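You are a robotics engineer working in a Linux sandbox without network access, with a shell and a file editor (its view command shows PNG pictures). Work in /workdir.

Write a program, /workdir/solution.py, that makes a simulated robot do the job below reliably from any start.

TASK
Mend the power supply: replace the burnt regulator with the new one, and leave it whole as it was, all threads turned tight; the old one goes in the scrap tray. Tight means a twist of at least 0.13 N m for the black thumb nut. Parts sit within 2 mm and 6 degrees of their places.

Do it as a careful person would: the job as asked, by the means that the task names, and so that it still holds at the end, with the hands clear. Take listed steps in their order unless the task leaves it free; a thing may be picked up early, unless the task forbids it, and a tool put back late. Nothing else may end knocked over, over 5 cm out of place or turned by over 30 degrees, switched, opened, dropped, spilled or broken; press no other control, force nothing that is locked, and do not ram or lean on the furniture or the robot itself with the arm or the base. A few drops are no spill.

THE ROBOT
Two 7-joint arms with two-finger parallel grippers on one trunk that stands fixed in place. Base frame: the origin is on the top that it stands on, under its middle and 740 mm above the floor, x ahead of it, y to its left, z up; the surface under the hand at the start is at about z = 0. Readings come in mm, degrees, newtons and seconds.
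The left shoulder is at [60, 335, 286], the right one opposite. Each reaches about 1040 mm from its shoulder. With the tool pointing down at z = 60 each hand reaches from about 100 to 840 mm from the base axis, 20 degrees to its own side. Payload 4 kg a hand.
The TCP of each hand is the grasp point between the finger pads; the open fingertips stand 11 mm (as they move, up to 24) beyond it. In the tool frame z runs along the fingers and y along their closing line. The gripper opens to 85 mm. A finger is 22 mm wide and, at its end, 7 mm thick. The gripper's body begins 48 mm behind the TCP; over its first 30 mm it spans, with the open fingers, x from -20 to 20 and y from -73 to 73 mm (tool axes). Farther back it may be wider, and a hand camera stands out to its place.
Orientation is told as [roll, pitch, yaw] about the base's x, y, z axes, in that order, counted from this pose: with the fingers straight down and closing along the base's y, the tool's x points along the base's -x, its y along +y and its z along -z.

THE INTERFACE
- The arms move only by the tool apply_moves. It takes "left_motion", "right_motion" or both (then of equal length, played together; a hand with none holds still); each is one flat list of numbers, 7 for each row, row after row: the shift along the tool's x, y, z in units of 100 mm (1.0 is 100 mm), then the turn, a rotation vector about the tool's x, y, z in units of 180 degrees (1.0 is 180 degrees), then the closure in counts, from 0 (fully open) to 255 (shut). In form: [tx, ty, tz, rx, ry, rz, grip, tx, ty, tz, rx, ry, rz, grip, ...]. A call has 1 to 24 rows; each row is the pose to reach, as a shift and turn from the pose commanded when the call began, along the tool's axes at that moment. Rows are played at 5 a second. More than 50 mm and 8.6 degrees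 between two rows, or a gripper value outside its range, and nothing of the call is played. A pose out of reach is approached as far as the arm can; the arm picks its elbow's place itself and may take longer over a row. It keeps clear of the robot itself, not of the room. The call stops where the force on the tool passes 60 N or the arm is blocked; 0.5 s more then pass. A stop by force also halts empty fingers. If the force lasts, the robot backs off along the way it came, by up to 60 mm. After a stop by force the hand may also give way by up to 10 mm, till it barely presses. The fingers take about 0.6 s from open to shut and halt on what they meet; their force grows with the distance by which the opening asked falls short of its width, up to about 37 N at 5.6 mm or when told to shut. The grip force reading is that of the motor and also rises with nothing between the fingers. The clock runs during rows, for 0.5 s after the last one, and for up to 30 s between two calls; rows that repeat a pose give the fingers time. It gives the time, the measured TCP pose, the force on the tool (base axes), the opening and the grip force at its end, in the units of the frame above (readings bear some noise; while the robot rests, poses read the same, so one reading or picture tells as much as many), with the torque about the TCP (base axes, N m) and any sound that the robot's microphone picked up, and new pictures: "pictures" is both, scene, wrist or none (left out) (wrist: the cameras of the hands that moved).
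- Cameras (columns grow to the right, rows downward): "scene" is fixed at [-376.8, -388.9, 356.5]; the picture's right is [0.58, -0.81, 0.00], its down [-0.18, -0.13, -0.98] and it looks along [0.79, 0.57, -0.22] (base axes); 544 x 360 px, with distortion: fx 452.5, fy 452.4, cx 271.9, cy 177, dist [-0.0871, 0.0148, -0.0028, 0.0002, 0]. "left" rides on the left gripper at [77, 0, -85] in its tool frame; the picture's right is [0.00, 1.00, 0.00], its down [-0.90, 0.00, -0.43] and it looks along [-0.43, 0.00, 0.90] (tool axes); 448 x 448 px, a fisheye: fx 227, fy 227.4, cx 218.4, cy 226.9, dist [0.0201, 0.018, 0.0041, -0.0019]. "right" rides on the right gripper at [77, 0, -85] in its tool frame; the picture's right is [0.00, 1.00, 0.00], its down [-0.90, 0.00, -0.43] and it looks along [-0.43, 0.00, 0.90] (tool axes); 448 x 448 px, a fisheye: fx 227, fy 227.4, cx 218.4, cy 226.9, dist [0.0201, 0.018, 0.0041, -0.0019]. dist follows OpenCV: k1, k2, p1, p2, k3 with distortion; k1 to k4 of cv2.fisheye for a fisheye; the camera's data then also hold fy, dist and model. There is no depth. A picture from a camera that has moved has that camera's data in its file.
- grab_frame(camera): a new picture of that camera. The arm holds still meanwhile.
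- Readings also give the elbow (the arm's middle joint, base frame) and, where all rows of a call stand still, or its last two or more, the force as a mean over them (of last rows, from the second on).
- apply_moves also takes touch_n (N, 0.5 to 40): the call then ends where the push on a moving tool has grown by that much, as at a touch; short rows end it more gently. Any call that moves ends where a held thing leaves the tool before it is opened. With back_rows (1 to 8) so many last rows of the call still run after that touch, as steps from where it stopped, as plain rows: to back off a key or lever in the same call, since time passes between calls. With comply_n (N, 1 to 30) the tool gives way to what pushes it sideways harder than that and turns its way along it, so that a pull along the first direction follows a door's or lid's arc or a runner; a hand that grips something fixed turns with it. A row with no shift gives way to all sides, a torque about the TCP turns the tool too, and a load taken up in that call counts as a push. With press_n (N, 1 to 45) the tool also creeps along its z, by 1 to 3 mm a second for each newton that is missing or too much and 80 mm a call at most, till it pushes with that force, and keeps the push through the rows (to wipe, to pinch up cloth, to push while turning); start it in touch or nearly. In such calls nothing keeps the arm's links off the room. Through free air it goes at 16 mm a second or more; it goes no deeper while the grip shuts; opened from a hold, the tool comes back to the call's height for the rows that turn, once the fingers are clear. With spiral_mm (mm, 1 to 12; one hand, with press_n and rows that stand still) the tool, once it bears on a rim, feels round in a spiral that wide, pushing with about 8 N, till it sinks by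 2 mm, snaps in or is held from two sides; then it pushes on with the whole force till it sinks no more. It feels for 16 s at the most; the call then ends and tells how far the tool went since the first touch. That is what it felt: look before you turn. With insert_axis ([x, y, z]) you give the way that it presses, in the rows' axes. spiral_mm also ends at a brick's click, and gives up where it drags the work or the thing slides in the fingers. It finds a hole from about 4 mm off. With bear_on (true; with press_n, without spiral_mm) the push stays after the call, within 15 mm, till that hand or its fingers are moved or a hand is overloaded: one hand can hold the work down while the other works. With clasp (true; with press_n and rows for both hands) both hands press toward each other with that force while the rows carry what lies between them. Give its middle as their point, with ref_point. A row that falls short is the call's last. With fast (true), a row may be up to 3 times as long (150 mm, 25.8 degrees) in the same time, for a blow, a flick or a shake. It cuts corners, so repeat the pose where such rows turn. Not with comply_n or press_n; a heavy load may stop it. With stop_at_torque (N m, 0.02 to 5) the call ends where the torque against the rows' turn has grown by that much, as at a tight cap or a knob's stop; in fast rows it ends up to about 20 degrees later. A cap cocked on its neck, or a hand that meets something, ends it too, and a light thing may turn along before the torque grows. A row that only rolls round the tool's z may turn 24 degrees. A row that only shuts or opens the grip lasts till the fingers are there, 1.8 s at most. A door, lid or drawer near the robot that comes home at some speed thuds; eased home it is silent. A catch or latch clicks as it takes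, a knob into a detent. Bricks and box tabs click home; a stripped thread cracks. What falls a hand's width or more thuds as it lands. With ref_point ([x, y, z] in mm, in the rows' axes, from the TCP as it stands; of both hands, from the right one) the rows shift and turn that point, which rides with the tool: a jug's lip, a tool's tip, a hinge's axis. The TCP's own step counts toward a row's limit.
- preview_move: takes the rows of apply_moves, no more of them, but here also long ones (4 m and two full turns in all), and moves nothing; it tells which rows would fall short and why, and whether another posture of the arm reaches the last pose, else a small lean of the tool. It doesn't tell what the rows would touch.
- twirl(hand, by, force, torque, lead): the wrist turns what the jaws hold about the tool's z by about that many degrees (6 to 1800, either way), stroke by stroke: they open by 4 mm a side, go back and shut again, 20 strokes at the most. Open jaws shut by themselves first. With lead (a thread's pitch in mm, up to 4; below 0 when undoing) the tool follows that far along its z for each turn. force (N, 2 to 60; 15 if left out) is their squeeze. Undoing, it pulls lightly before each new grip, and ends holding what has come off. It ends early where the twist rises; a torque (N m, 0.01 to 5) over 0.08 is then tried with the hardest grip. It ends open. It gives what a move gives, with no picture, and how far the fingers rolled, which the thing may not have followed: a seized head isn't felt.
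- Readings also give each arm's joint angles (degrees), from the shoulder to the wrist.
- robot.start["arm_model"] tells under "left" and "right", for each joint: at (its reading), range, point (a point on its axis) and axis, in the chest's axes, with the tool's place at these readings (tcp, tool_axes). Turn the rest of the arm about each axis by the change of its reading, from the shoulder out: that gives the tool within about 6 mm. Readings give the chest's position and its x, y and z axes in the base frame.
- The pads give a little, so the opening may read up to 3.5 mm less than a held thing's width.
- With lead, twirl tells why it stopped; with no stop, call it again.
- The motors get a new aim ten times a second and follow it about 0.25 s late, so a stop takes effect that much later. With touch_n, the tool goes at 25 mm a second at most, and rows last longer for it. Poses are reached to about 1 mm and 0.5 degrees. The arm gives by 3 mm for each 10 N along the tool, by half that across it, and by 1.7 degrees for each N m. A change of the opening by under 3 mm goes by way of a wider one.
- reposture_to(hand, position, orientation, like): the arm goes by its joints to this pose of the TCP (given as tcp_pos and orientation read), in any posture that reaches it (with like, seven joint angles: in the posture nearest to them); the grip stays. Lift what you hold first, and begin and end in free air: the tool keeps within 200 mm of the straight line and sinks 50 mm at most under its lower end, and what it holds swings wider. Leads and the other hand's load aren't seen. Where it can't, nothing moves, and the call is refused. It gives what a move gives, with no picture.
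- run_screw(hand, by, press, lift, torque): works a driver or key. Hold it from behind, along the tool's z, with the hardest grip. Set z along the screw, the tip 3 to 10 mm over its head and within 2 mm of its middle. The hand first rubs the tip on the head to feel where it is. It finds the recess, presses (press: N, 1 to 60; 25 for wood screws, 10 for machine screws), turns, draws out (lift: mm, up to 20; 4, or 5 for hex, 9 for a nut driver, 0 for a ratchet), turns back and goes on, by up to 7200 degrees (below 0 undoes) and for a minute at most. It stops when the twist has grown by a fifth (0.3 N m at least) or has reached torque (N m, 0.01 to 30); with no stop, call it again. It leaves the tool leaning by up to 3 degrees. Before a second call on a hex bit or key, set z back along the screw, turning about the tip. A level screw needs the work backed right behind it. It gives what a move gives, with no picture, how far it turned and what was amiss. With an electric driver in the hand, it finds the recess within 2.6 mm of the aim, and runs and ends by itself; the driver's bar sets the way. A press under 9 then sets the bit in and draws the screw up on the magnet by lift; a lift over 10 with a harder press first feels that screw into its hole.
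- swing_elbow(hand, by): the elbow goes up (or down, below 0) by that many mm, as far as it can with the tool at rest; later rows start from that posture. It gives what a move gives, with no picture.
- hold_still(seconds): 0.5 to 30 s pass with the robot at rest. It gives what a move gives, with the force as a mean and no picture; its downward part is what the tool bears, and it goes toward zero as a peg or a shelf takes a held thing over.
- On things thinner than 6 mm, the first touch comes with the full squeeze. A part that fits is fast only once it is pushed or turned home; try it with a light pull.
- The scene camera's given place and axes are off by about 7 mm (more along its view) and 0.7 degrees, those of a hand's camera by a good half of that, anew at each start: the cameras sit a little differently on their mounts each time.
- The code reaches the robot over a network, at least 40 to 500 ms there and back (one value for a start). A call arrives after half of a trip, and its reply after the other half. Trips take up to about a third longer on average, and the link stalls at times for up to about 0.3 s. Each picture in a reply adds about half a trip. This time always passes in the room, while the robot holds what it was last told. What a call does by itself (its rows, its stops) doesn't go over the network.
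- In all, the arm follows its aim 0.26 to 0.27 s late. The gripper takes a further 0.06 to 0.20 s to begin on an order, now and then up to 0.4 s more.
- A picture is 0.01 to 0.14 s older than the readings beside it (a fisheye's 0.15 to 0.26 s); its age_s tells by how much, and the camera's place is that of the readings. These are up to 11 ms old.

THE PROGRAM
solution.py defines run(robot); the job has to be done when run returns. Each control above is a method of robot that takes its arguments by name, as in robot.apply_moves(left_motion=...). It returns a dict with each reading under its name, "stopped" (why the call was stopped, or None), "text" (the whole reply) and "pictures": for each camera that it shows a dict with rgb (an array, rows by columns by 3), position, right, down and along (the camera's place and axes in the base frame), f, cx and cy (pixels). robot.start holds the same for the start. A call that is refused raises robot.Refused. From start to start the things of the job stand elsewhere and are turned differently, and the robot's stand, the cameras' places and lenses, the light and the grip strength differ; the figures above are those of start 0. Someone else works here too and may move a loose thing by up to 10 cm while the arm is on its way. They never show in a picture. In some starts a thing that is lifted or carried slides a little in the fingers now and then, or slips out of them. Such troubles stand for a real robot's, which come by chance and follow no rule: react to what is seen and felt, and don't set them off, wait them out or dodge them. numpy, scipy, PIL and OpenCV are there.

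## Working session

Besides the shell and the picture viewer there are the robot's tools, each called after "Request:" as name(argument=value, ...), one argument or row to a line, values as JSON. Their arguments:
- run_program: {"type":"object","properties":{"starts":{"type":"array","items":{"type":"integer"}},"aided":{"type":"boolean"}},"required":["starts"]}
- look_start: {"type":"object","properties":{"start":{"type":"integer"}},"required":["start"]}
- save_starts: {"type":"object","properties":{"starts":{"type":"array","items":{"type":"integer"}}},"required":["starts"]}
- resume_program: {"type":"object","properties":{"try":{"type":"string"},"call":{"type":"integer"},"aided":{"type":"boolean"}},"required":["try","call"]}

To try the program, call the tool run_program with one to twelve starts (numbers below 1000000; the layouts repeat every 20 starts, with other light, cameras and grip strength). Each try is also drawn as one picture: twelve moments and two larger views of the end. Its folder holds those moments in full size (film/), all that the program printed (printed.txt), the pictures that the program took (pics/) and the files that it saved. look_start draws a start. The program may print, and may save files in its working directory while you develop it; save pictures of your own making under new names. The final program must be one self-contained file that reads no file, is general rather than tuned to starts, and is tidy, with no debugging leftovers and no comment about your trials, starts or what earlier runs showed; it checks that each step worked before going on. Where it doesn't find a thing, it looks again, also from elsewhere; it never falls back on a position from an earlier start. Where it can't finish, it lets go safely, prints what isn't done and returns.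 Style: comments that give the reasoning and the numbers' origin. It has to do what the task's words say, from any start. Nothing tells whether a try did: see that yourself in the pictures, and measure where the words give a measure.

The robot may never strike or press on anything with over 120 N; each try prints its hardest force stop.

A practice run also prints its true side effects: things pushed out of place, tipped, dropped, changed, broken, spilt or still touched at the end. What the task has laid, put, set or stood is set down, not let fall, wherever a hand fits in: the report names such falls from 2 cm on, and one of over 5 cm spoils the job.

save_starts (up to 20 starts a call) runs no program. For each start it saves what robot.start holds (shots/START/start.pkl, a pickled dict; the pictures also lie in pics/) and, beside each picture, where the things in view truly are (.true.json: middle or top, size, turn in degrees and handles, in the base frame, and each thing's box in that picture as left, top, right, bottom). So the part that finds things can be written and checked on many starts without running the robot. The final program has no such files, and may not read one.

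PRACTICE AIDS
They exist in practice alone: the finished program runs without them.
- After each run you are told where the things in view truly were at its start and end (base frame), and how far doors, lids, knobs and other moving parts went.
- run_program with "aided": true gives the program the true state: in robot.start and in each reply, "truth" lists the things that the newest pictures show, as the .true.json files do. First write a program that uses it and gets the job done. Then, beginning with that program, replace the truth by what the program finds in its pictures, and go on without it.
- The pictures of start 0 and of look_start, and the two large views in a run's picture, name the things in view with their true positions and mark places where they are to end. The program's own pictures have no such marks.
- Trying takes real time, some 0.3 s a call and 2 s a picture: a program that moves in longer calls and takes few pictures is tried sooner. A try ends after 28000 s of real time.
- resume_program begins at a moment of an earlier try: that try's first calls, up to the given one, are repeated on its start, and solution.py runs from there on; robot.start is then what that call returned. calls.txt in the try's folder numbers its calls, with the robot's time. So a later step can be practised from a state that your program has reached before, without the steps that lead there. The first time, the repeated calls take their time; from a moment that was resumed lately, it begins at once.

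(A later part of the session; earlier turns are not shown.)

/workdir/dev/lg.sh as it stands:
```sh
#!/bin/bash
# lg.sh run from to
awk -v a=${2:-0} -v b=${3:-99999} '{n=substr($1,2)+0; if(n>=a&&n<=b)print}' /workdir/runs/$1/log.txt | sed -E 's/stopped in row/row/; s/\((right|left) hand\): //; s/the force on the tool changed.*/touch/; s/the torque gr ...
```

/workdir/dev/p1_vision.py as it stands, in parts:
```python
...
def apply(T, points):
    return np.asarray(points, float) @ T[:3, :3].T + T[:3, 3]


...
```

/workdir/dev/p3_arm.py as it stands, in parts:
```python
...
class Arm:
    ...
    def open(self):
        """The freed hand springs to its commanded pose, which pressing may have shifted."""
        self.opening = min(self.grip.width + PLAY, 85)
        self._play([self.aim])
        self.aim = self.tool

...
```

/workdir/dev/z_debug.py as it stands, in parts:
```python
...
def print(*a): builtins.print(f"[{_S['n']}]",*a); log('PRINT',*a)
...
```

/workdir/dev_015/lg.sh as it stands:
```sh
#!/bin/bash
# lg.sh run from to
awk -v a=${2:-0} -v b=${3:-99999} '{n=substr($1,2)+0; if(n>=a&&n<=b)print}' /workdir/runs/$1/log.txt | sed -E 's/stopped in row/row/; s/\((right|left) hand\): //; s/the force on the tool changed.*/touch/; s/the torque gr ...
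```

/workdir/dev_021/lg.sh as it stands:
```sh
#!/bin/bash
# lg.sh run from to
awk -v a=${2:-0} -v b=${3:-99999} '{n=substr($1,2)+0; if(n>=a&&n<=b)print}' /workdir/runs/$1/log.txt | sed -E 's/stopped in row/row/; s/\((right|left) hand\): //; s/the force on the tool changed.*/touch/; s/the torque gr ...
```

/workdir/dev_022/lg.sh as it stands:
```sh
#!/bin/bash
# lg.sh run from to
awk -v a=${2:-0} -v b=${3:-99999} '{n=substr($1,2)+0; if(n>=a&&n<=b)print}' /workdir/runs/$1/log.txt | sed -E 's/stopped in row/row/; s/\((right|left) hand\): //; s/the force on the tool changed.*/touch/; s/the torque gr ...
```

```bash
cd /workdir/dev; ./lg.sh 026_start124 505 670 | grep -v -E "preview|STEP" | cut -c1-210
```

```text
[507 987]  hold first nut right 133.8 150.6 26.3 0.1 179.9 turn 99 held [-0.   0.  26.3] gap 22.2 F [0.9, 0.6, 0.1]
[512 995] DROPPED first nut rows 18 193.6 192.3 135.1 -37.7 0.1
[512 995] PRINT Trying again: the first nut slipped out.
[533 1025]  hunt first nut 4 0.89 n171 [212.5 253.1   6. ] t0 TRUE [212.0, 254.0, 6.0] t0 y20.0 | [192.0, 44.0, 6.0] t0 y-12.0
[533 1025]  note first nut standing 212.5 253.1 0.0 -52.7 0.0
[534 1025]  grip first nut right w22 plain True rest 0 tool 212.5 253.1 26.5 -37.7 180.0 z-of-x -0.00 z-of-y 0.00
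[539 1057]  track first nut True 0.84 213.2 253.4 0.0 -52.6 0.0 TRUE [212. 254.] z0.0 y20.0 t0
[542 1064]  track first nut True 0.85 212.7 253.6 0.0 -52.4 0.0 TRUE [212. 254.] z0.0 y20.0 t0
[545 1070]  hold first nut right 212.3 253.2 26.5 -37.4 179.7 turn 67 held [-0.3 -0.  26.5] gap 22.0 F [-0.4, -0.2, -0.5]
[550 1078]  stroke 130
[555 1086]  track power supply True 0.94 291.7 228.7 0.0 66.8 0.0 TRUE [291.5 229.7] z0.0 y-113.0 t0
[555 1086]  measure first nut 0.83 held [-0.3 -0.  27.6] 313.0 276.6 133.8 2.7 0.4 TRUE [312. 276.] z135.0 y75.0 t4
[559 1091]  track power supply True 0.95 291.7 228.7 0.0 66.8 0.0 TRUE [291.5 229.7] z0.0 y-113.0 t0
[559 1091]  measure first nut 0.69 held [-0.3 -0.  27. ] 311.4 276.7 119.4 2.7 0.2 TRUE [311. 277.] z120.0 y75.0 t4
[564 1100]   move {'touch_n': 4} [312.4, 277.6, 134.0] [0.4, 0.1, 17.6] F [1.8, 2.2, -0.9] T [0.04, 0.08, 0.03] gap 21.7 row 5 touch
[565 1107]   move {'press_n': 5, 'stop_at_torque': 0.22} [312.0, 277.6, 133.3] [-0.2, -0.5, 117.5] F [1.0, 2.3, 5.2] T [-0.08, 0.15, 0.02] gap 21.7 
[566 1109]   pull -2.5 [312.0, 277.7, 133.3] [0.8, 2.5, 3.0]
[567 1110]   pull 0.4 [312.0, 277.7, 133.3] [1.6, 2.5, -0.9]
[568 1112]   pull 1.7 [312.0, 277.7, 133.3] [1.4, 3.4, -0.9]
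[568 1112] PRINT Trying again: the thread did not catch.
[569 1112]  stroke 130
[573 1118] PRINT Trying again: the hand fell short of its goal.
[574 1118]  stroke 130
[575 1120]   move {} [311.7, 271.3, 142.8] [1.6, 1.8, 117.5] F [0.7, 3.7, -9.8] T [-0.01, -0.07, -0.02] gap 21.8 row 3 the arm was blocked; the commanded pose is n stops so far: 1
[575 1120] PRINT Trying again: the hand was stopped.
[576 1120]  stroke 130
[577 1122]   move {} [310.9, 268.0, 147.2] [2.2, 2.6, 117.5] F [-0.2, -0.2, -15.0] T [0.16, -0.14, 0.05] gap 22.1  stops so far: 1
[578 1124]   move {} [310.9, 267.9, 147.5] [2.4, 2.6, 117.5] F [1.1, 1.0, -12.8] T [-0.06, -0.04, -0.02] gap 22.1  stops so far: 1
[579 1125]   move {} [310.6, 268.1, 147.7] [2.4, 2.7, 117.5] F [0.4, 0.6, -15.8] T [0.18, -0.19, -0.02] gap 22.1  stops so far: 1
[580 1126]   move {} [310.6, 268.1, 147.9] [2.4, 2.6, 117.5] F [0.7, 0.1, -15.8] T [0.15, -0.17, -0.02] gap 22.1  stops so far: 1
[580 1126] PRINT Trying again: the hand fell short of its goal.
[581 1126]  stroke 130
[582 1128]   move {} [309.8, 266.0, 150.6] [3.1, 3.3, 117.5] F [-0.1, 0.3, -14.9] T [0.29, -0.26, -0.01] gap 22.1  stops so far: 1
[583 1129]   move {} [310.0, 265.8, 150.9] [3.2, 3.4, 117.5] F [-0.8, 0.8, -15.9] T [0.22, -0.26, -0.01] gap 22.1  stops so far: 1
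[584 1130]   move {} [310.0, 266.0, 151.0] [3.1, 3.4, 117.5] F [0.3, 0.1, -15.7] T [0.21, -0.26, -0.03] gap 22.1  stops so far: 1
[585 1132]   move {} [309.7, 265.8, 151.5] [3.2, 3.4, 117.5] F [1.1, -0.3, -13.4] T [0.09, -0.14, -0.01] gap 22.1  stops so far: 1
[585 1132] PRINT Trying again: the hand fell short of its goal.
[586 1132]  stroke 130
[587 1134]   move {} [309.6, 265.9, 152.1] [3.4, 3.7, 117.6] F [-0.4, 3.4, -8.0] T [-0.01, -0.04, 0.01] gap 21.9 row 2 the arm was blocked; the commanded pose is n stops so far: 2
[587 1134] PRINT Trying again: the hand was stopped.
[588 1134]  stroke 130
[589 1136]   move {} [308.3, 263.5, 155.1] [3.5, 4.1, 117.6] F [1.0, 0.2, -15.4] T [0.16, -0.15, 0.03] gap 21.9  stops so far: 2
[590 1137]   move {} [308.1, 263.4, 155.4] [3.7, 4.1, 117.6] F [1.5, 1.4, -14.6] T [-0.01, -0.08, -0.02] gap 21.9  stops so far: 2
[591 1138]   move {} [308.0, 263.6, 155.6] [3.7, 4.1, 117.6] F [1.5, 0.8, -14.8] T [-0.03, -0.06, 0.03] gap 21.9  stops so far: 2
[592 1139]   move {} [307.9, 263.4, 155.8] [3.7, 4.1, 117.6] F [0.6, -0.3, -14.2] T [-0.04, -0.06, 0.03] gap 21.9  stops so far: 2
[592 1139] PRINT Trying again: the hand fell short of its goal.
[593 1139]  stroke 130
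[594 1141]   move {} [307.5, 262.7, 156.9] [4.0, 4.5, 117.6] F [0.2, 0.7, -14.6] T [0.24, -0.22, -0.01] gap 21.9  stops so far: 2
[596 1144]   move {} [312.6, 269.9, 190.2] [1.7, 3.2, 150.2] F [0.1, 0.0, -2.5] T [0.02, 0.01, -0.01] gap 0.2 row 7 the held thing left the tool; the commanded  stops so far: 2
[596 1144] PRINT Trying again: the first nut slipped out.
[599 1148]   move {} [312.1, 268.8, 183.4] [-0.3, 0.4, 127.1] F [-0.6, -0.2, 0.2] T [0.0, 0.01, 0.01] gap 85.2  stops so far: 2
[600 1149]   move {} [312.1, 268.4, 182.6] [-0.3, 0.4, 127.1] F [0.2, -0.4, -0.5] T [0.0, 0.03, -0.03] gap 85.2  stops so far: 2
[601 1150]   move {} [312.1, 268.4, 182.7] [-0.3, 0.4, 127.1] F [-0.3, 0.5, -0.1] T [0.0, 0.03, 0.0] gap 85.2  stops so far: 2
[605 1156]   move {} [312.6, 268.1, 269.1] [0.0, 0.2, -152.9] F [-0.3, 0.3, 0.3] T [0.0, -0.01, -0.01] gap 85.2  stops so far: 2
[606 1158]   move {} [312.6, 268.1, 269.2] [0.0, 0.2, -152.9] F [-0.6, 0.0, 0.6] T [-0.01, -0.01, -0.03] gap 85.2  stops so far: 2
[610 1163]   move {} [313.4, 269.1, 269.7] [0.0, -0.2, -72.8] F [-0.1, -0.6, -1.1] T [0.01, 0.02, -0.02] gap 85.2  stops so far: 2
[611 1164]   move {} [313.4, 269.1, 269.7] [-0.1, -0.1, -72.8] F [0.7, -0.1, -0.7] T [0.03, 0.03, 0.01] gap 85.2  stops so far: 2
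[615 1170]   move {} [312.1, 269.1, 183.9] [0.0, 0.0, 7.3] F [-0.4, 0.5, -1.1] T [-0.01, -0.01, 0.0] gap 85.2  stops so far: 2
[616 1171]   move {} [312.2, 268.9, 184.6] [0.1, 0.0, 7.3] F [-0.5, -0.1, 0.4] T [-0.02, 0.01, 0.01] gap 85.2  stops so far: 2
[617 1171]  hunt first nut 4 0.86 n180 [316.3 276.1 113.6] t12 TRUE [316.0, 277.0, 113.0] t0 y-165.0 | [192.0, 44.0, 6.0] t0 y-12.0
[617 1171]  note first nut askew 315.8 275.0 107.7 134.9 12.0
[619 1171] PRINT Trying again: the hand's way is barred.
[622 1208]   move {} [314.3, 272.7, 184.0] [-0.2, -0.1, -170.9] F [0.0, 0.5, 0.5] T [-0.01, 0.03, 0.02] gap 85.2  stops so far: 2
[623 1211]   move {} [315.8, 273.5, 185.7] [0.2, 0.0, 127.3] F [0.1, -0.3, -0.6] T [0.05, -0.02, 0.0] gap 85.2  stops so far: 2
[624 1212]   move {} [315.8, 273.5, 185.7] [0.2, 0.0, 127.3] F [0.7, 0.1, -0.9] T [0.0, 0.01, 0.01] gap 85.2  stops so far: 2
[628 1218]   move {} [315.9, 275.5, 270.4] [0.1, -0.1, -152.8] F [-1.0, 0.5, 0.3] T [0.0, -0.01, 0.0] gap 85.2  stops so far: 2
[629 1220]   move {} [315.9, 275.6, 270.5] [0.1, -0.1, -152.9] F [-0.7, -0.4, 0.8] T [-0.01, -0.04, -0.01] gap 85.2  stops so far: 2
[633 1225]   move {} [315.8, 275.2, 269.6] [0.0, 0.1, -72.8] F [-0.1, 0.3, -0.1] T [0.02, -0.06, -0.04] gap 85.2  stops so far: 2
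[634 1226]   move {} [315.8, 275.2, 269.5] [0.0, 0.1, -72.9] F [0.2, 1.1, 1.0] T [0.0, 0.0, 0.01] gap 85.2  stops so far: 2
[638 1232]   move {} [316.3, 276.8, 185.1] [-0.1, -0.1, 7.1] F [-0.1, 0.5, -0.2] T [0.01, 0.01, 0.05] gap 85.2  stops so far: 2
[639 1233]   move {} [316.1, 276.8, 184.9] [-0.1, -0.1, 7.1] F [0.5, 0.0, 0.1] T [-0.01, 0.01, -0.02] gap 85.2  stops so far: 2
[640 1233]  hunt first nut 4 0.73 n172 [316.6 276.4 114.5] t0 TRUE [316.0, 277.0, 113.0] t0 y-165.0 | [192.0, 44.0, 6.0] t0 y-12.0
[640 1233]  note first nut askew 316.6 276.4 108.5 135.4 0.0
[641 1233]  grip first nut right w22 plain True rest 0 tool 316.6 276.4 135.0 -119.6 180.0 z-of-x 0.00 z-of-y -0.00
[643 1270]   move {} [317.8, 274.0, 158.9] [-0.2, -0.1, -119.5] F [0.1, 0.3, 0.6] T [-0.01, -0.01, -0.01] gap 36.4  stops so far: 2
[644 1271]   move {'touch_n': 6} [316.9, 275.9, 156.9] [-0.2, -0.1, -119.5] F [-0.2, -0.2, 0.3] T [0.0, -0.01, 0.03] gap 36.4  stops so far: 2
[645 1273]   move {'touch_n': 6} [316.2, 276.0, 134.1] [0.1, 0.3, -119.5] F [0.5, 0.5, 0.0] T [0.0, 0.01, -0.01] gap 36.4  stops so far: 2
[646 1275]   move {} [316.2, 276.1, 134.3] [0.1, 0.3, -119.5] F [0.8, 0.7, -0.1] T [-0.02, -0.02, -0.01] gap 24.3  stops so far: 2
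[647 1276]   move {} [315.8, 276.6, 134.2] [0.0, 0.3, -119.4] F [-2.3, 2.0, -0.2] T [0.05, 0.05, 0.01] gap 22.1  stops so far: 2
[647 1276]  hold first nut right 315.8 276.6 134.2 -119.4 179.7 turn -7 held [ 0.  -0.  25.7] gap 22.1 F [-2.3, 2.0, -0.2]
[648 1278]   move {} [315.6, 272.6, 139.4] [0.3, -1.2, -119.5] F [0.2, -2.3, -13.9] T [-0.01, 0.14, 0.06] gap 22.1  stops so far: 2
[649 1279]   move {} [315.2, 272.6, 139.6] [0.3, -1.1, -119.4] F [0.8, -0.2, -13.1] T [-0.02, 0.06, 0.06] gap 22.1  stops so far: 2
[650 1280]   move {} [314.7, 272.8, 139.9] [0.4, -1.1, -119.5] F [-0.3, -0.7, -13.7] T [0.01, -0.03, 0.02] gap 22.1  stops so far: 2
[651 1282]   move {} [314.7, 272.8, 140.0] [0.5, -1.2, -119.5] F [-1.3, 0.0, -14.2] T [-0.04, -0.11, -0.01] gap 22.1  stops so far: 2
[651 1282] PRINT Trying again: the hand fell short of its goal.
[652 1282]  stroke 130
[653 1284]   move {} [314.3, 271.6, 141.7] [0.6, -2.3, -119.5] F [1.0, 3.7, -9.1] T [-0.05, 0.04, 0.03] gap 22.1 row 3 the arm was blocked; the commanded pose is n stops so far: 3
[653 1284] PRINT Stopped: the arm has struck something. Not done: screw the first nut tight; screw the second nut tight.
[654 1286]   move {} [311.8, 266.7, 147.8] [0.7, -3.7, -119.5] F [1.2, 0.0, -14.8] T [0.14, 0.03, -0.01] gap 22.1  stops so far: 3
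[655 1287]   move {} [311.8, 266.7, 147.9] [0.8, -3.8, -119.5] F [-0.3, 1.1, -15.1] T [-0.01, 0.07, -0.01] gap 22.1  stops so far: 3
[656 1288]   move {} [311.9, 266.5, 148.1] [0.8, -3.8, -119.5] F [-1.0, -0.4, -14.7] T [0.1, -0.06, -0.03] gap 22.1  stops so far: 3
[657 1289]   move {} [311.9, 266.6, 147.9] [0.9, -3.8, -119.6] F [-1.5, 0.9, -13.6] T [-0.12, -0.01, 0.0] gap 22.1  stops so far: 3
[658 1292]   move {'touch_n': 4} [314.1, 271.2, 142.7] [0.7, -2.3, -119.5] F [2.6, 2.6, -11.4] T [0.05, -0.07, -0.01] gap 22.1 row 7 touch
[659 1294]   move {} [314.4, 271.3, 143.4] [0.7, -2.4, -119.5] F [0.5, 0.1, -0.9] T [0.01, 0.0, -0.02] gap 35.8  stops so far: 3
[660 1295]   move {} [313.7, 270.4, 158.2] [0.7, -2.5, -119.5] F [-0.6, 0.4, 0.4] T [0.02, -0.01, 0.06] gap 35.8  stops so far: 3
[661 1297]   move {} [314.4, 270.0, 279.9] [0.7, -2.4, -119.5] F [0.0, 0.9, -1.4] T [0.01, 0.0, -0.03] gap 35.8  stops so far: 3
[661 1297] END real 1603
```

```bash
cd /workdir/dev; ./lg.sh 026_start129 525 620 | grep -v -E "STEP" | awk '!/preview/ || ++k<14' | cut -c1-230; awk '$1>=534 && $1<=615' ../runs/026_start129/elbow.txt; grep -E "^\[(570|61[0-9]) " ../runs/026_start129/log.txt | cut -c1-420
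```

```text
[527 926]  track first nut True 0.83 323.5 -194.7 0.0 90.5 0.0 TRUE [ 324. -195.] z0.0 y24.0 t0
[532 933]  hold first nut left 323.5 -193.9 25.9 90.2 179.5 turn -26 held [ 0.9  0.  25.9] gap 22.5 F [-0.9, -0.2, 0.0]
[534 937] DROPPED first nut rows 6 323.4 -195.2 78.9 90.4 0.3
[534 937] PRINT Trying again: the first nut slipped out.
[555 961]  hunt first nut 4 0.90 n172 [ 329.6 -196.3    6. ] t180 TRUE [240.0, -196.0, 6.0] t0 y37.0 | [331.0, -196.0, 6.0] t180 y155.0
[555 961]  note first nut askew 329.6 -196.3 12.0 -120.9 180.0
[556 961]  grip first nut left w22 plain False rest 90 tool 324.0 -199.5 29.1 29.1 150.0 z-of-x -0.50 z-of-y 0.00
[564 1011]  hold first nut left 324.6 -199.6 29.3 29.1 150.3 turn -87 held [ 3.4  0.  18. ] gap 21.7 F [0.5, -0.5, 0.6]
[568 1014]  free_spot 324.0 208.0 15.7 -90.0 90.0
[570 1022]   move {} [322.5, 184.1, 165.6] [-0.2, 51.5, 83.5] F [0.7, -1.1, -0.2] T [0.07, -0.01, -0.01] gap 21.7 row 20 the arm was blocked (upper arm on something  the left upper arm leant on someth
[570 1022] PRINT Trying again: the hand was stopped.
[571 1022]  stroke 130
[572 1022]   preview left (row 3: joint 6 at its end; short by 94.0 mm and 68.0 degrees; no clear posture reaches the last pose from her
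[573 1022]   preview left (row 4: joint 6 at its end; short by 15.0 mm and 31.0 degrees; no clear posture reaches the last pose from 
[573 1022] PRINT Trying again: the hand's way is barred.
[574 1022]  stroke 130
[575 1022]   preview left (row 3: joint 6 at its end; short by 94.0 mm and 68.0 degrees; no clear posture reaches the last pose from her
[576 1022]   preview left (row 4: joint 6 at its end; short by 15.0 mm and 31.0 degrees; no clear posture reaches the last pose from 
[576 1022] PRINT Trying again: the hand's way is barred.
[577 1022]  stroke 130
[578 1022]   preview left (row 3: joint 6 at its end; short by 94.0 mm and 68.0 degrees; no clear posture reaches the last pose from her
[579 1022]   preview left (row 4: joint 6 at its end; short by 15.0 mm and 31.0 degrees; no clear posture reaches the last pose from 
[579 1022] PRINT Trying again: the hand's way is barred.
[580 1022]  stroke 130
[581 1022]   preview left (row 3: joint 6 at its end; short by 94.0 mm and 68.0 degrees; no clear posture reaches the last pose from her
[582 1022]   preview left (row 4: joint 6 at its end; short by 15.0 mm and 31.0 degrees; no clear posture reaches the last pose from 
[582 1022] PRINT Trying again: the hand's way is barred.
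[583 1022]  stroke 130
[584 1022]   preview left (row 3: joint 6 at its end; short by 94.0 mm and 68.0 degrees; no clear posture reaches the last pose from her
[585 1022]   preview left (row 4: joint 6 at its end; short by 15.0 mm and 31.0 degrees; no clear posture reaches the last pose from 
[585 1022] PRINT Trying again: the hand's way is barred.
[586 1022]  stroke 130
[587 1022]   preview left (row 3: joint 6 at its end; short by 94.0 mm and 68.0 degrees; no clear posture reaches the last pose from her
[588 1022]   preview left (row 4: joint 6 at its end; short by 15.0 mm and 31.0 degrees; no clear posture reaches the last pose from 
[588 1022] PRINT Trying again: the hand's way is barred.
[589 1022]  stroke 130
[590 1022]   preview left (row 3: joint 6 at its end; short by 94.0 mm and 68.0 degrees; no clear posture reaches the last pose from her
[591 1022] PRINT Trying again: the hand's way is barred.
[592 1022]  stroke 130
[594 1022] PRINT Trying again: the hand's way is barred.
[595 1022]  stroke 130
[597 1022] PRINT Trying again: the hand's way is barred.
[598 1022]  stroke 130
[600 1022] PRINT Trying again: the hand's way is barred.
[601 1022]  stroke 130
[603 1022] PRINT Trying again: the hand's way is barred.
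[604 1022]  stroke 130
[606 1022] PRINT Trying again: the hand's way is barred.
[607 1022]  stroke 130
[609 1022] PRINT Trying again: the hand's way is barred.
[609 1022] PRINT Stopped: the step went wrong fifteen times. Not done: screw the first nut tight; screw the second nut tight.
[612 1022]  free_spot 324.0 208.0 15.7 -90.0 90.0
[614 1037]   move {} [319.8, 186.0, 166.9] [-0.1, 53.5, 83.7] F [-0.3, 0.1, -0.3] T [-0.01, -0.01, 0.01] gap 21.7 row 3 the arm was blocked (upper arm on something o the left upper arm leant on someth
[615 1041]   move {'touch_n': 4} [320.6, 177.3, 128.0] [-0.5, 52.5, 83.7] F [-0.5, -0.7, 0.7] T [-0.02, 0.02, 0.03] gap 21.7 row 12 the arm was blocked (upper arm on something  the left upper arm lean
[615 1041] Traceback (most recent call last):
536 a l 322.2 -195.7 159.3 0.1 0.1 90.2 307.7 108.3 543.3 42.9 52.7 -46.6 66.0 36.5 75.3 3.6
538 a l 322.9 -195.5 184.5 0.1 0.0 -3.7 344.4 117.0 511.8 38.3 58.4 -66.2 63.1 51.4 86.1 90.5
539 a l 323.0 -195.4 184.7 0.1 0.0 -3.6 344.4 117.0 511.8 38.3 58.4 -66.2 63.1 51.4 86.1 90.4
543 a l 322.4 -195.5 270.6 0.1 -0.2 76.4 293.2 116.7 563.8 44.2 49.3 -53.0 52.3 37.3 92.4 20.2
544 a l 322.5 -195.5 270.5 0.1 -0.2 76.4 293.2 116.7 563.8 44.2 49.3 -53.0 52.3 37.3 92.4 20.3
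548 a l 322.0 -195.9 270.7 0.0 0.0 156.5 256.9 112.6 586.9 49.0 45.0 -36.4 52.9 24.7 88.4 -53.7
549 a l 322.0 -195.9 270.5 0.0 0.0 156.5 256.9 112.6 586.9 49.0 45.0 -36.4 52.9 24.7 88.4 -53.7
553 a l 322.1 -194.5 184.8 0.0 0.0 -123.8 241.0 94.1 583.5 53.9 44.9 -19.9 64.6 14.6 72.8 -128.9
554 a l 322.0 -194.7 185.2 0.1 -0.1 -123.8 235.0 91.9 587.1 53.9 44.8 -19.9 64.6 14.6 72.8 -128.9
558 a l 324.5 -198.2 184.6 -0.2 -22.9 77.3 244.1 -6.6 459.9 62.3 66.0 -38.0 28.2 44.0 111.9 25.5
559 a l 324.3 -201.2 160.0 0.1 -30.2 29.1 236.9 21.3 514.0 61.6 57.9 -41.0 59.5 59.1 92.7 50.3
560 a l 323.5 -199.3 49.2 0.2 -30.2 29.0 248.9 -5.0 460.5 61.6 65.9 -38.6 64.8 62.7 83.2 42.6
561 a l 324.0 -198.7 29.3 -0.4 -29.9 29.4 254.0 -4.0 451.0 61.0 67.5 -39.2 65.8 64.6 81.6 40.6
562 a l 324.5 -199.6 29.3 -0.4 -29.8 29.4 254.0 -4.0 451.0 61.0 67.6 -39.2 65.6 64.5 81.6 40.7
563 a l 324.5 -199.5 29.2 0.2 -29.7 29.1 253.7 -5.5 449.7 61.0 67.8 -39.3 65.0 64.3 82.0 41.4
564 a l 324.6 -199.6 29.3 0.1 -29.7 29.1 255.5 -6.6 447.8 61.0 67.8 -39.3 65.0 64.3 82.0 41.4
565 a l 324.0 -200.0 164.2 0.1 -30.1 29.1 239.4 24.2 515.1 61.0 57.8 -42.3 59.6 59.8 93.4 50.1
570 a l 322.5 184.1 165.6 -0.2 51.5 83.5 204.0 676.5 471.2 -66.0 64.4 -81.3 130.8 20.5 34.8 73.9
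614 a l 319.8 186.0 166.9 -0.1 53.5 83.7 199.1 683.8 468.6 -67.2 65.2 -80.3 131.0 18.0 34.7 77.6
615 a l 320.6 177.3 128.0 -0.5 52.5 83.7 226.2 676.3 454.4 -62.9 67.0 -73.2 133.0 22.5 27.6 78.1
[570 1022]   move {} [322.5, 184.1, 165.6] [-0.2, 51.5, 83.5] F [0.7, -1.1, -0.2] T [0.07, -0.01, -0.01] gap 21.7 stopped in row 20 (left hand): the arm was blocked (upper arm on something  the left upper arm leant on something, up to 426 N hardest press of base, trunk or arm so far: 426 N stops so far: 1
[570 1022] PRINT Trying again: the hand was stopped.
[570 1022] STEP 11 screw the first nut tight real 1270
[612 1022]  free_spot 324.0 208.0 15.7 -90.0 90.0
[614 1037]   move {} [319.8, 186.0, 166.9] [-0.1, 53.5, 83.7] F [-0.3, 0.1, -0.3] T [-0.01, -0.01, 0.01] gap 21.7 stopped in row 3 (left hand): the arm was blocked (upper arm on something o the left upper arm leant on something, up to 397 N hardest press of base, trunk or arm so far: 426 N stops so far: 2
[615 1041]   move {'touch_n': 4} [320.6, 177.3, 128.0] [-0.5, 52.5, 83.7] F [-0.5, -0.7, 0.7] T [-0.02, 0.02, 0.03] gap 21.7 stopped in row 12 (left hand): the arm was blocked (upper arm on something  the left upper arm leant on something, up to 106 N hardest press of base, trunk or arm so far: 426 N stops so far: 3
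[615 1041] Traceback (most recent call last):
```

```bash
cd /workdir/dev; cat > elb.py <<'E'
import numpy as np,glob,sys
from scipy.spatial.transform import Rotation as R
for f in sorted(glob.glob(f'/workdir/runs/{sys.argv[1]}/elbow.txt')):
    rows=[l.split() for l in open(f)]; a=np.array([r[3:] for r in rows],float); n=[int(r[0]) for r in rows]; sg=np.array([1 if r[2]=='l' else -1 for r in rows])
    z=R.from_euler('xyz',a[:,3:6],degrees=True).apply([0,0,-1]); W=a[:,:3]-310*z; S=np.c_[60+0*sg,335*sg]; o=W[:,:2]-S; e=a[:,6:8]-S
    side=(o[:,0]*e[:,1]-o[:,1]*e[:,0])/np.linalg.norm(o,axis=1); lean=np.degrees(np.arccos(np.clip(-z[:,2],-1,1)))
    i=np.abs(side).argmax(); j=a[:,8].argmin(); k=np.abs(a[:,7]).argmax(); m=a[:,6].argmin()
    print(f.split('/')[-2],'aside',np.percentile(np.abs(side),[50,90]).round(),side[i].round(),'n',n[i],'lean',lean[i].round(),'| min z',a[j,8],'n',n[j],'lean',lean[j].round(),'| y',a[k,7],n[k],lean[k].round(),'| min x',a[m,6],'| repost',sum(r[1]=='r' for r in rows))
E
python3 elb.py '026_*'; grep -h "another posture" ../runs/026_*/log.txt | head -3 | cut -c1-300; cat ../runs/026_start129/calls.txt | sed -n 572p | cut -c1-200; ls ../runs/026_start129/film
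```

```text
026_start120 aside [ 99. 207.] -230.0 n 130 lean 0.0 | min z 449.0 n 945 lean 60.0 | y 335.2 2 0.0 | min x -98.4 | repost 0
026_start121 aside [106. 177.] -193.0 n 124 lean 0.0 | min z 432.6 n 371 lean 25.0 | y -337.4 293 0.0 | min x 11.7 | repost 0
026_start122 aside [101. 140.] 204.0 n 756 lean 0.0 | min z 420.7 n 548 lean 41.0 | y 346.8 2 0.0 | min x -99.9 | repost 0
026_start123 aside [111. 195.] -263.0 n 133 lean 0.0 | min z 459.7 n 280 lean 0.0 | y -506.9 525 60.0 | min x -37.1 | repost 0
026_start124 aside [ 83. 172.] -199.0 n 132 lean 0.0 | min z 454.2 n 71 lean 0.0 | y 345.9 2 0.0 | min x 2.4 | repost 0
026_start125 aside [102. 250.] -276.0 n 121 lean 0.0 | min z 462.8 n 122 lean 0.0 | y 572.1 49 0.0 | min x 23.5 | repost 0
026_start126 aside [ 93. 230.] 289.0 n 875 lean 0.0 | min z 404.7 n 272 lean 0.0 | y 459.3 860 0.0 | min x -78.5 | repost 2
026_start127 aside [179. 250.] -280.0 n 270 lean 0.0 | min z 417.5 n 487 lean 0.0 | y 535.0 435 0.0 | min x -34.7 | repost 0
026_start128 aside [141. 253.] -283.0 n 125 lean 0.0 | min z 438.3 n 125 lean 0.0 | y 624.9 487 60.0 | min x 2.2 | repost 0
026_start129 aside [148. 226.] -285.0 n 299 lean 0.0 | min z 447.8 n 564 lean 30.0 | y 683.8 614 54.0 | min x -29.9 | repost 1
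026_start130 aside [177. 238.] -294.0 n 362 lean 0.0 | min z 459.2 n 540 lean 0.0 | y -386.3 339 0.0 | min x -90.1 | repost 0
026_start131 aside [104. 250.] 306.0 n 553 lean 0.0 | min z 445.9 n 533 lean 0.0 | y 656.5 657 0.0 | min x 5.0 | repost 0
[528 845]   preview right hand would fall short: row 2, 3, 4, 5 (row 2: joint 4 at its end (1 is at the shoulder); short by 4.0 mm and 38.0 degrees; another posture of the arm reaches the la
[530 845]   preview right hand would fall short: row 2, 3, 4, 5 (row 2: joint 4 at its end (1 is at the shoulder); short by 4.0 mm and 38.0 degrees; another posture of the arm reaches the la
[618 1171]   preview right hand would fall short: row 1 (row 1: joint 4, 6 at its end (1 is at the shoulder); short by 20.0 mm and 0.0 degrees; another posture of the arm reaches the last pos
572 1022.1 s preview_move
00_0s.png
01_39s.png
02_81s.png
03_126s.png
04_179s.png
05_251s.png
06_314s.png
07_442s.png
08_609s.png
09_753s.png
10_881s.png
11_1041s.png
```

View /workdir/runs/026_start129/film.png

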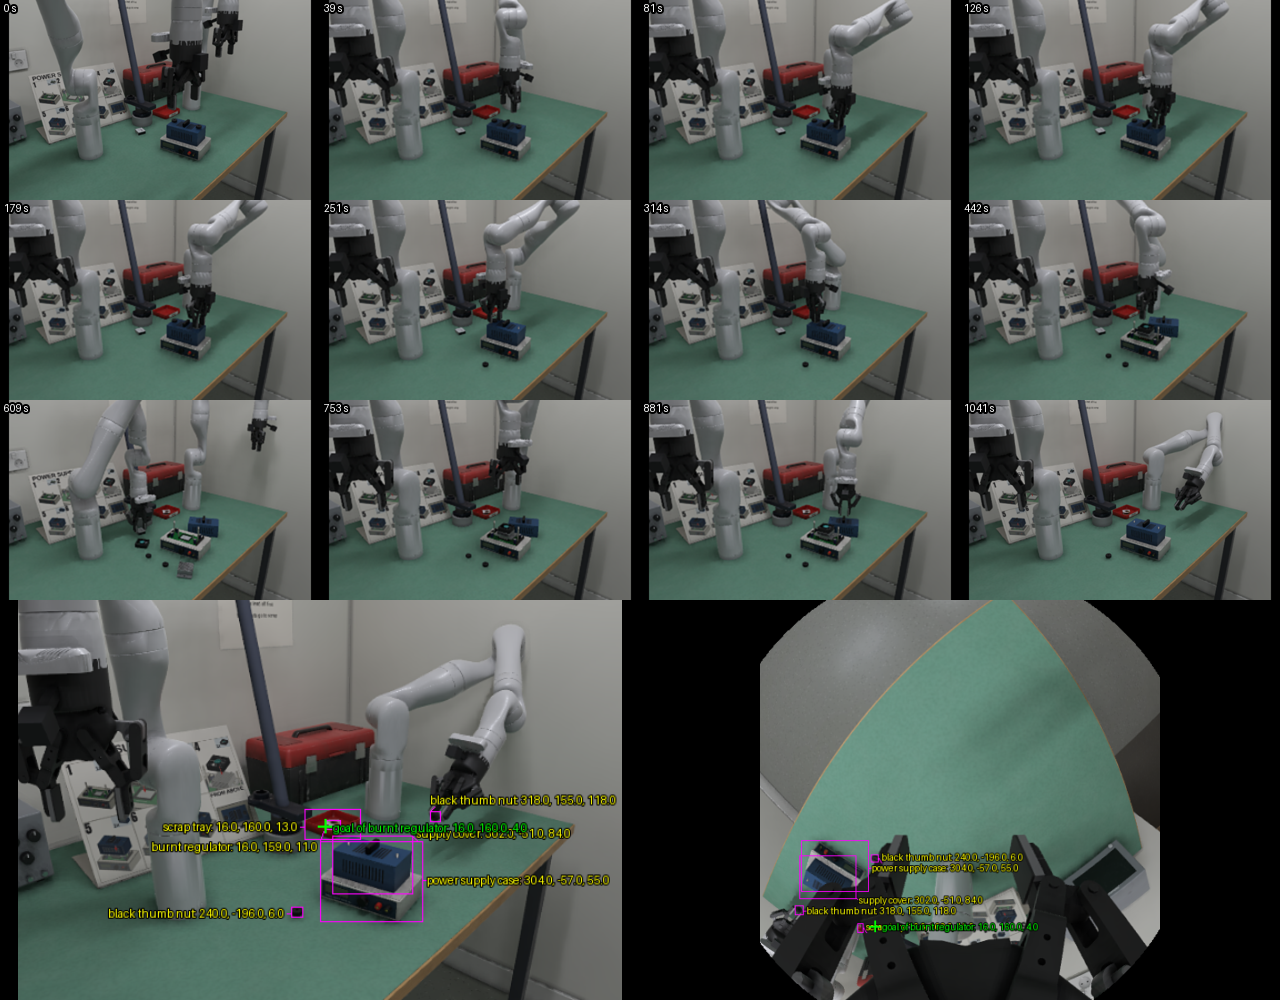

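```bash
cd /workdir/dev; ./lg.sh 026_start128 335 412 | grep -v -E "STEP|preview" | cut -c1-200;  awk '$1>=385 && $1<=404' ../runs/026_start128/elbow.txt; echo; ./lg.sh 026_start122 480 600 | grep -v -E "STEP|preview" | cut -c1-200
```

```text
[339 568] DROPPED heat sink rows 24 413.7 173.4 135.0 101.0 0.0
[339 568] PRINT Trying again: the heat sink slipped out.
[359 588]  hunt heat sink 4 0.65 n376 [466.6 243.2  25. ] t90 TRUE [467.0, 243.0, 25.0] t90 y-21.0
[359 588]  sits heat sink False 394.8 137.0 0.0 85.2 0.0 0.07 [-0.4 -0.3  0.   0.   0.   0. ] TRUE [467. 243.] z0.0 y-21.0 t90
[380 643]  hunt heat sink 4 0.61 n218 [466.5 241.8  27.5] t87 TRUE [467.0, 243.0, 25.0] t90 y-21.0
[380 643]  sits heat sink False 394.8 137.0 0.0 85.2 0.0 0.14 [ 0.6 -0.7  0.   0.   0.  -0.1] TRUE [467. 243.] z0.0 y-21.0 t90
[380 643]  note heat sink askew 471.6 254.8 26.7 158.3 87.0
[381 643]  grip heat sink left w78 plain False rest 0 tool 472.3 256.7 47.7 68.8 153.0 z-of-x -0.45 z-of-y 0.00
[389 692]  hold heat sink left 473.2 255.9 47.7 68.8 153.1 turn -100 held [10.9 -0.  18. ] gap 77.9 F [-0.2, -0.8, 0.1]
[391 695]  free_spot 252.0 272.0 0.0 150.0 0.0
[395 702]  measure heat sink 0.95 held [10.9 -0.  18. ] 251.8 271.7 135.9 150.0 0.2 TRUE [251. 270.] z133.0 y-30.0 t3
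[396 708]   move {'touch_n': 6} [263.0, 291.0, 16.3] [0.1, 60.0, 60.1] F [0.5, -0.1, -0.2] T [0.01, -0.03, 0.02] gap 77.9 row 9 touch
[396 708] PRINT Trying again: something is in the way.
[398 711]  free_spot 252.0 272.0 0.0 150.0 0.0
[402 714]  measure heat sink 0.95 held [10.9 -0.  18. ] 251.9 272.8 135.3 150.0 0.2 TRUE [251. 271.] z132.0 y-30.0 t3
[403 721]   move {'touch_n': 6} [262.0, 289.9, 16.4] [0.1, 60.0, 60.1] F [0.0, 0.5, 0.4] T [-0.05, -0.07, -0.01] gap 77.9 row 9 touch
[403 721] PRINT Trying again: something is in the way.
[405 724]  free_spot 252.0 272.0 0.0 150.0 0.0
[409 728]  measure heat sink 0.95 held [10.9 -0.  18. ] 252.1 272.0 135.3 150.1 0.4 TRUE [251. 270.] z132.0 y-30.0 t3
[410 734]   move {'touch_n': 6} [262.1, 289.9, 16.5] [0.0, 60.1, 60.1] F [0.6, -0.1, -0.2] T [-0.03, -0.06, 0.01] gap 77.9 row 9 touch
[410 734] PRINT Trying again: something is in the way.
[412 737]  free_spot 252.0 272.0 0.0 150.0 0.0
385 a l 471.0 257.7 82.2 -0.1 -27.0 68.8 255.2 171.0 622.1 40.6 36.7 16.3 112.6 28.5 38.3 60.5
386 a l 472.5 256.9 82.0 -0.1 -27.0 68.8 257.0 167.3 620.9 40.6 36.8 16.1 112.3 28.4 38.5 60.6
387 a l 473.1 256.0 47.7 0.0 -27.0 68.8 274.9 152.3 601.7 41.0 41.4 16.8 113.0 29.4 33.6 57.7
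388 a l 473.1 256.0 47.5 0.0 -27.0 68.8 274.9 152.3 601.7 40.9 41.4 16.7 113.0 29.4 33.6 57.7
389 a l 473.2 255.9 47.7 0.0 -26.9 68.8 274.9 152.3 601.7 40.9 41.4 16.7 113.0 29.4 33.7 57.8
390 a l 473.0 256.1 181.1 -0.1 -26.9 68.8 204.5 219.7 665.4 39.6 25.6 14.2 106.6 25.9 54.1 68.3
393 a l 262.1 289.9 135.2 0.3 60.1 60.3 290.7 515.1 582.0 -37.9 44.8 -11.3 118.1 -22.3 72.5 163.7
394 a l 262.3 289.9 135.4 0.3 60.0 60.3 284.4 515.5 585.8 -37.9 44.7 -11.2 118.1 -22.3 72.5 163.7
396 a l 263.0 291.0 16.3 0.1 60.0 60.1 317.5 609.8 465.2 -46.1 65.3 -22.2 114.4 -10.8 56.0 156.6
397 a l 263.2 290.4 135.2 0.3 60.1 60.3 262.3 567.0 570.4 -48.9 48.1 -27.2 117.5 -14.7 69.0 152.2
400 a l 262.3 291.0 134.9 0.3 60.1 60.3 262.3 567.0 570.4 -49.0 48.2 -27.1 117.5 -14.6 68.9 152.3
401 a l 262.4 291.0 134.8 0.3 60.0 60.3 262.3 567.0 570.4 -49.0 48.2 -27.2 117.5 -14.6 68.9 152.3
403 a l 262.0 289.9 16.4 0.1 60.0 60.1 319.3 608.9 464.3 -46.2 65.4 -22.5 114.7 -10.6 55.6 156.3
404 a l 261.9 289.7 135.1 0.3 60.0 60.3 259.8 572.7 566.3 -49.1 48.2 -27.6 117.8 -14.6 68.7 152.0

[482 799]  track cover False 0.24 228.2 67.5 0.0 -149.7 0.0 TRUE [164.  32.] z0.0 y30.0 t0
[482 799]  spot cover True 163.0 31.8 0.0 -150.0 0.0 TRUE [164.  32.] z0.0 y30.0 t0
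[482 799] PRINT Trying again: the cover was not where it was last seen.
[483 799]  grip cover right w12 plain True rest 0 tool 163.0 31.8 81.8 -60.0 180.0 z-of-x 0.00 z-of-y 0.00
[487 803]  track cover True 0.94 163.3 31.6 0.0 -150.0 0.0 TRUE [164.  32.] z0.0 y30.0 t0
[490 807]  track cover True 0.88 162.9 31.8 0.0 -150.0 0.0 TRUE [164.  32.] z0.0 y30.0 t0
[495 814]  hold cover right 162.9 32.7 81.1 -59.6 179.9 turn 46 held [-0.8 -0.  81.1] gap 12.0 F [0.4, 0.1, 0.2]
[502 823] DROPPED cover rows 28 280.5 179.3 135.0 133.2 0.0
[502 823] PRINT Trying again: the cover slipped out.
[522 843]  hunt cover 4 0.93 n477 [169.1  94.2  41.3] t130 TRUE [169.0, 93.0, 41.0] t131 y-51.0
[522 843]  sits cover False 331.5 227.2 0.0 133.2 0.0 0.17 [ 0.3 -0.7  0.   0.   0.   0. ] TRUE [169.  93.] z-11.0 y-51.0 t131
[543 897]  hunt cover 4 0.84 n854 [168.8  93.2  40.8] t131 TRUE [169.0, 93.0, 41.0] t131 y-51.0
[543 897]  sits cover False 331.5 227.2 0.0 133.2 0.0 0.30 [ 0.4 -3.4  0.   0.   0.   0. ] TRUE [169.  93.] z-11.0 y-51.0 t131
[543 897]  note cover askew 147.4 76.2 64.2 128.6 130.6
[544 897]  grip cover right w12 plain False rest 90 tool 203.2 120.7 37.7 38.6 139.4 z-of-x 0.65 z-of-y 0.00
[548 935]   move {'touch_n': 6} [203.5, 121.8, 84.0] [0.2, 40.6, 38.7] F [-0.4, 0.3, 0.1] T [0.0, -0.03, 0.02] gap 26.8 row 5 touch
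[548 935] PRINT Trying again: something is in the way.
[570 962]  hunt cover 4 0.84 n855 [168.8  93.3  40.9] t131 TRUE [169.0, 93.0, 41.0] t131 y-51.0
[570 962]  sits cover False 331.5 227.2 0.0 133.2 0.0 0.30 [ 0.5 -3.6  0.   0.   0.   0.2] TRUE [169.  93.] z-11.0 y-51.0 t131
[570 962]  note cover askew 147.4 76.3 64.3 128.6 130.5
[571 962]  grip cover right w12 plain False rest 90 tool 207.8 124.4 44.6 38.5 139.5 z-of-x 0.65 z-of-y -0.00
[576 1002]   move {'touch_n': 6} [208.5, 127.1, 77.7] [0.2, 40.5, 38.7] F [1.1, 0.2, -0.1] T [-0.05, -0.01, 0.01] gap 26.7 row 5 touch
[576 1002] PRINT Trying again: something is in the way.
[598 1030]  hunt cover 4 0.87 n856 [168.8  93.3  40.8] t131 TRUE [169.0, 93.0, 41.0] t131 y-51.0
[598 1030]  sits cover False 331.5 227.2 0.0 133.2 0.0 0.31 [ 0.5 -3.6  0.   0.   0.   0.1] TRUE [169.  93.] z-11.0 y-51.0 t131
[598 1030]  note cover askew 147.4 76.2 64.2 128.5 130.5
[598 1030] PRINT Trying again: every grip on the cover has been tried.
```

```bash
cd /workdir/dev; export OMP_NUM_THREADS=1; python3 hunts.py '026_start12[028]' > /tmp/h.txt; cat /tmp/h.txt | awk '!s[$2$4$5$6$7]++' | head -40
```

```text
0 026_start120 345 new regulator 4 [159.0, 58.0, 7.0] 0 | 0.98 3 3
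1 026_start120 377 new regulator 4 [160.0, 64.0, 7.0] 0 | 0.94 3 3
2 026_start120 542 cover 4 [419.0, 192.0, 36.0] 0 | 0.87 0 1
3 026_start120 701 second nut 4 [290.0, 126.0, 109.0] 180 | 0.7 180 1
5 026_start120 759 second nut 4 [286.0, 124.0, 109.0] 180 | 0.78 180 0
6 026_start120 797 second nut 4 [284.0, 122.0, 109.0] 180 | 0.71 180 1
7 026_start120 829 second nut 4 [282.0, 119.0, 109.0] 180 | 0.84 180 1
9 026_start120 897 second nut 4 [295.0, 112.0, 109.0] 180 | 0.72 180 1
11 026_start120 966 second nut 4 [177.0, -1.0, 11.0] 90 | 0.75 90 1
12 026_start120 1005 second nut 4 [192.0, -52.0, 6.0] 0 | 0.95 0 1
13 026_start122 420 fan 4 [338.0, 213.0, 94.0] 9 | 0.87 9 0
14 026_start122 522 cover 4 [169.0, 93.0, 41.0] 131 | 0.93 130 1
28 026_start128 359 heat sink 4 [467.0, 243.0, 25.0] 90 | 0.65 90 0
```

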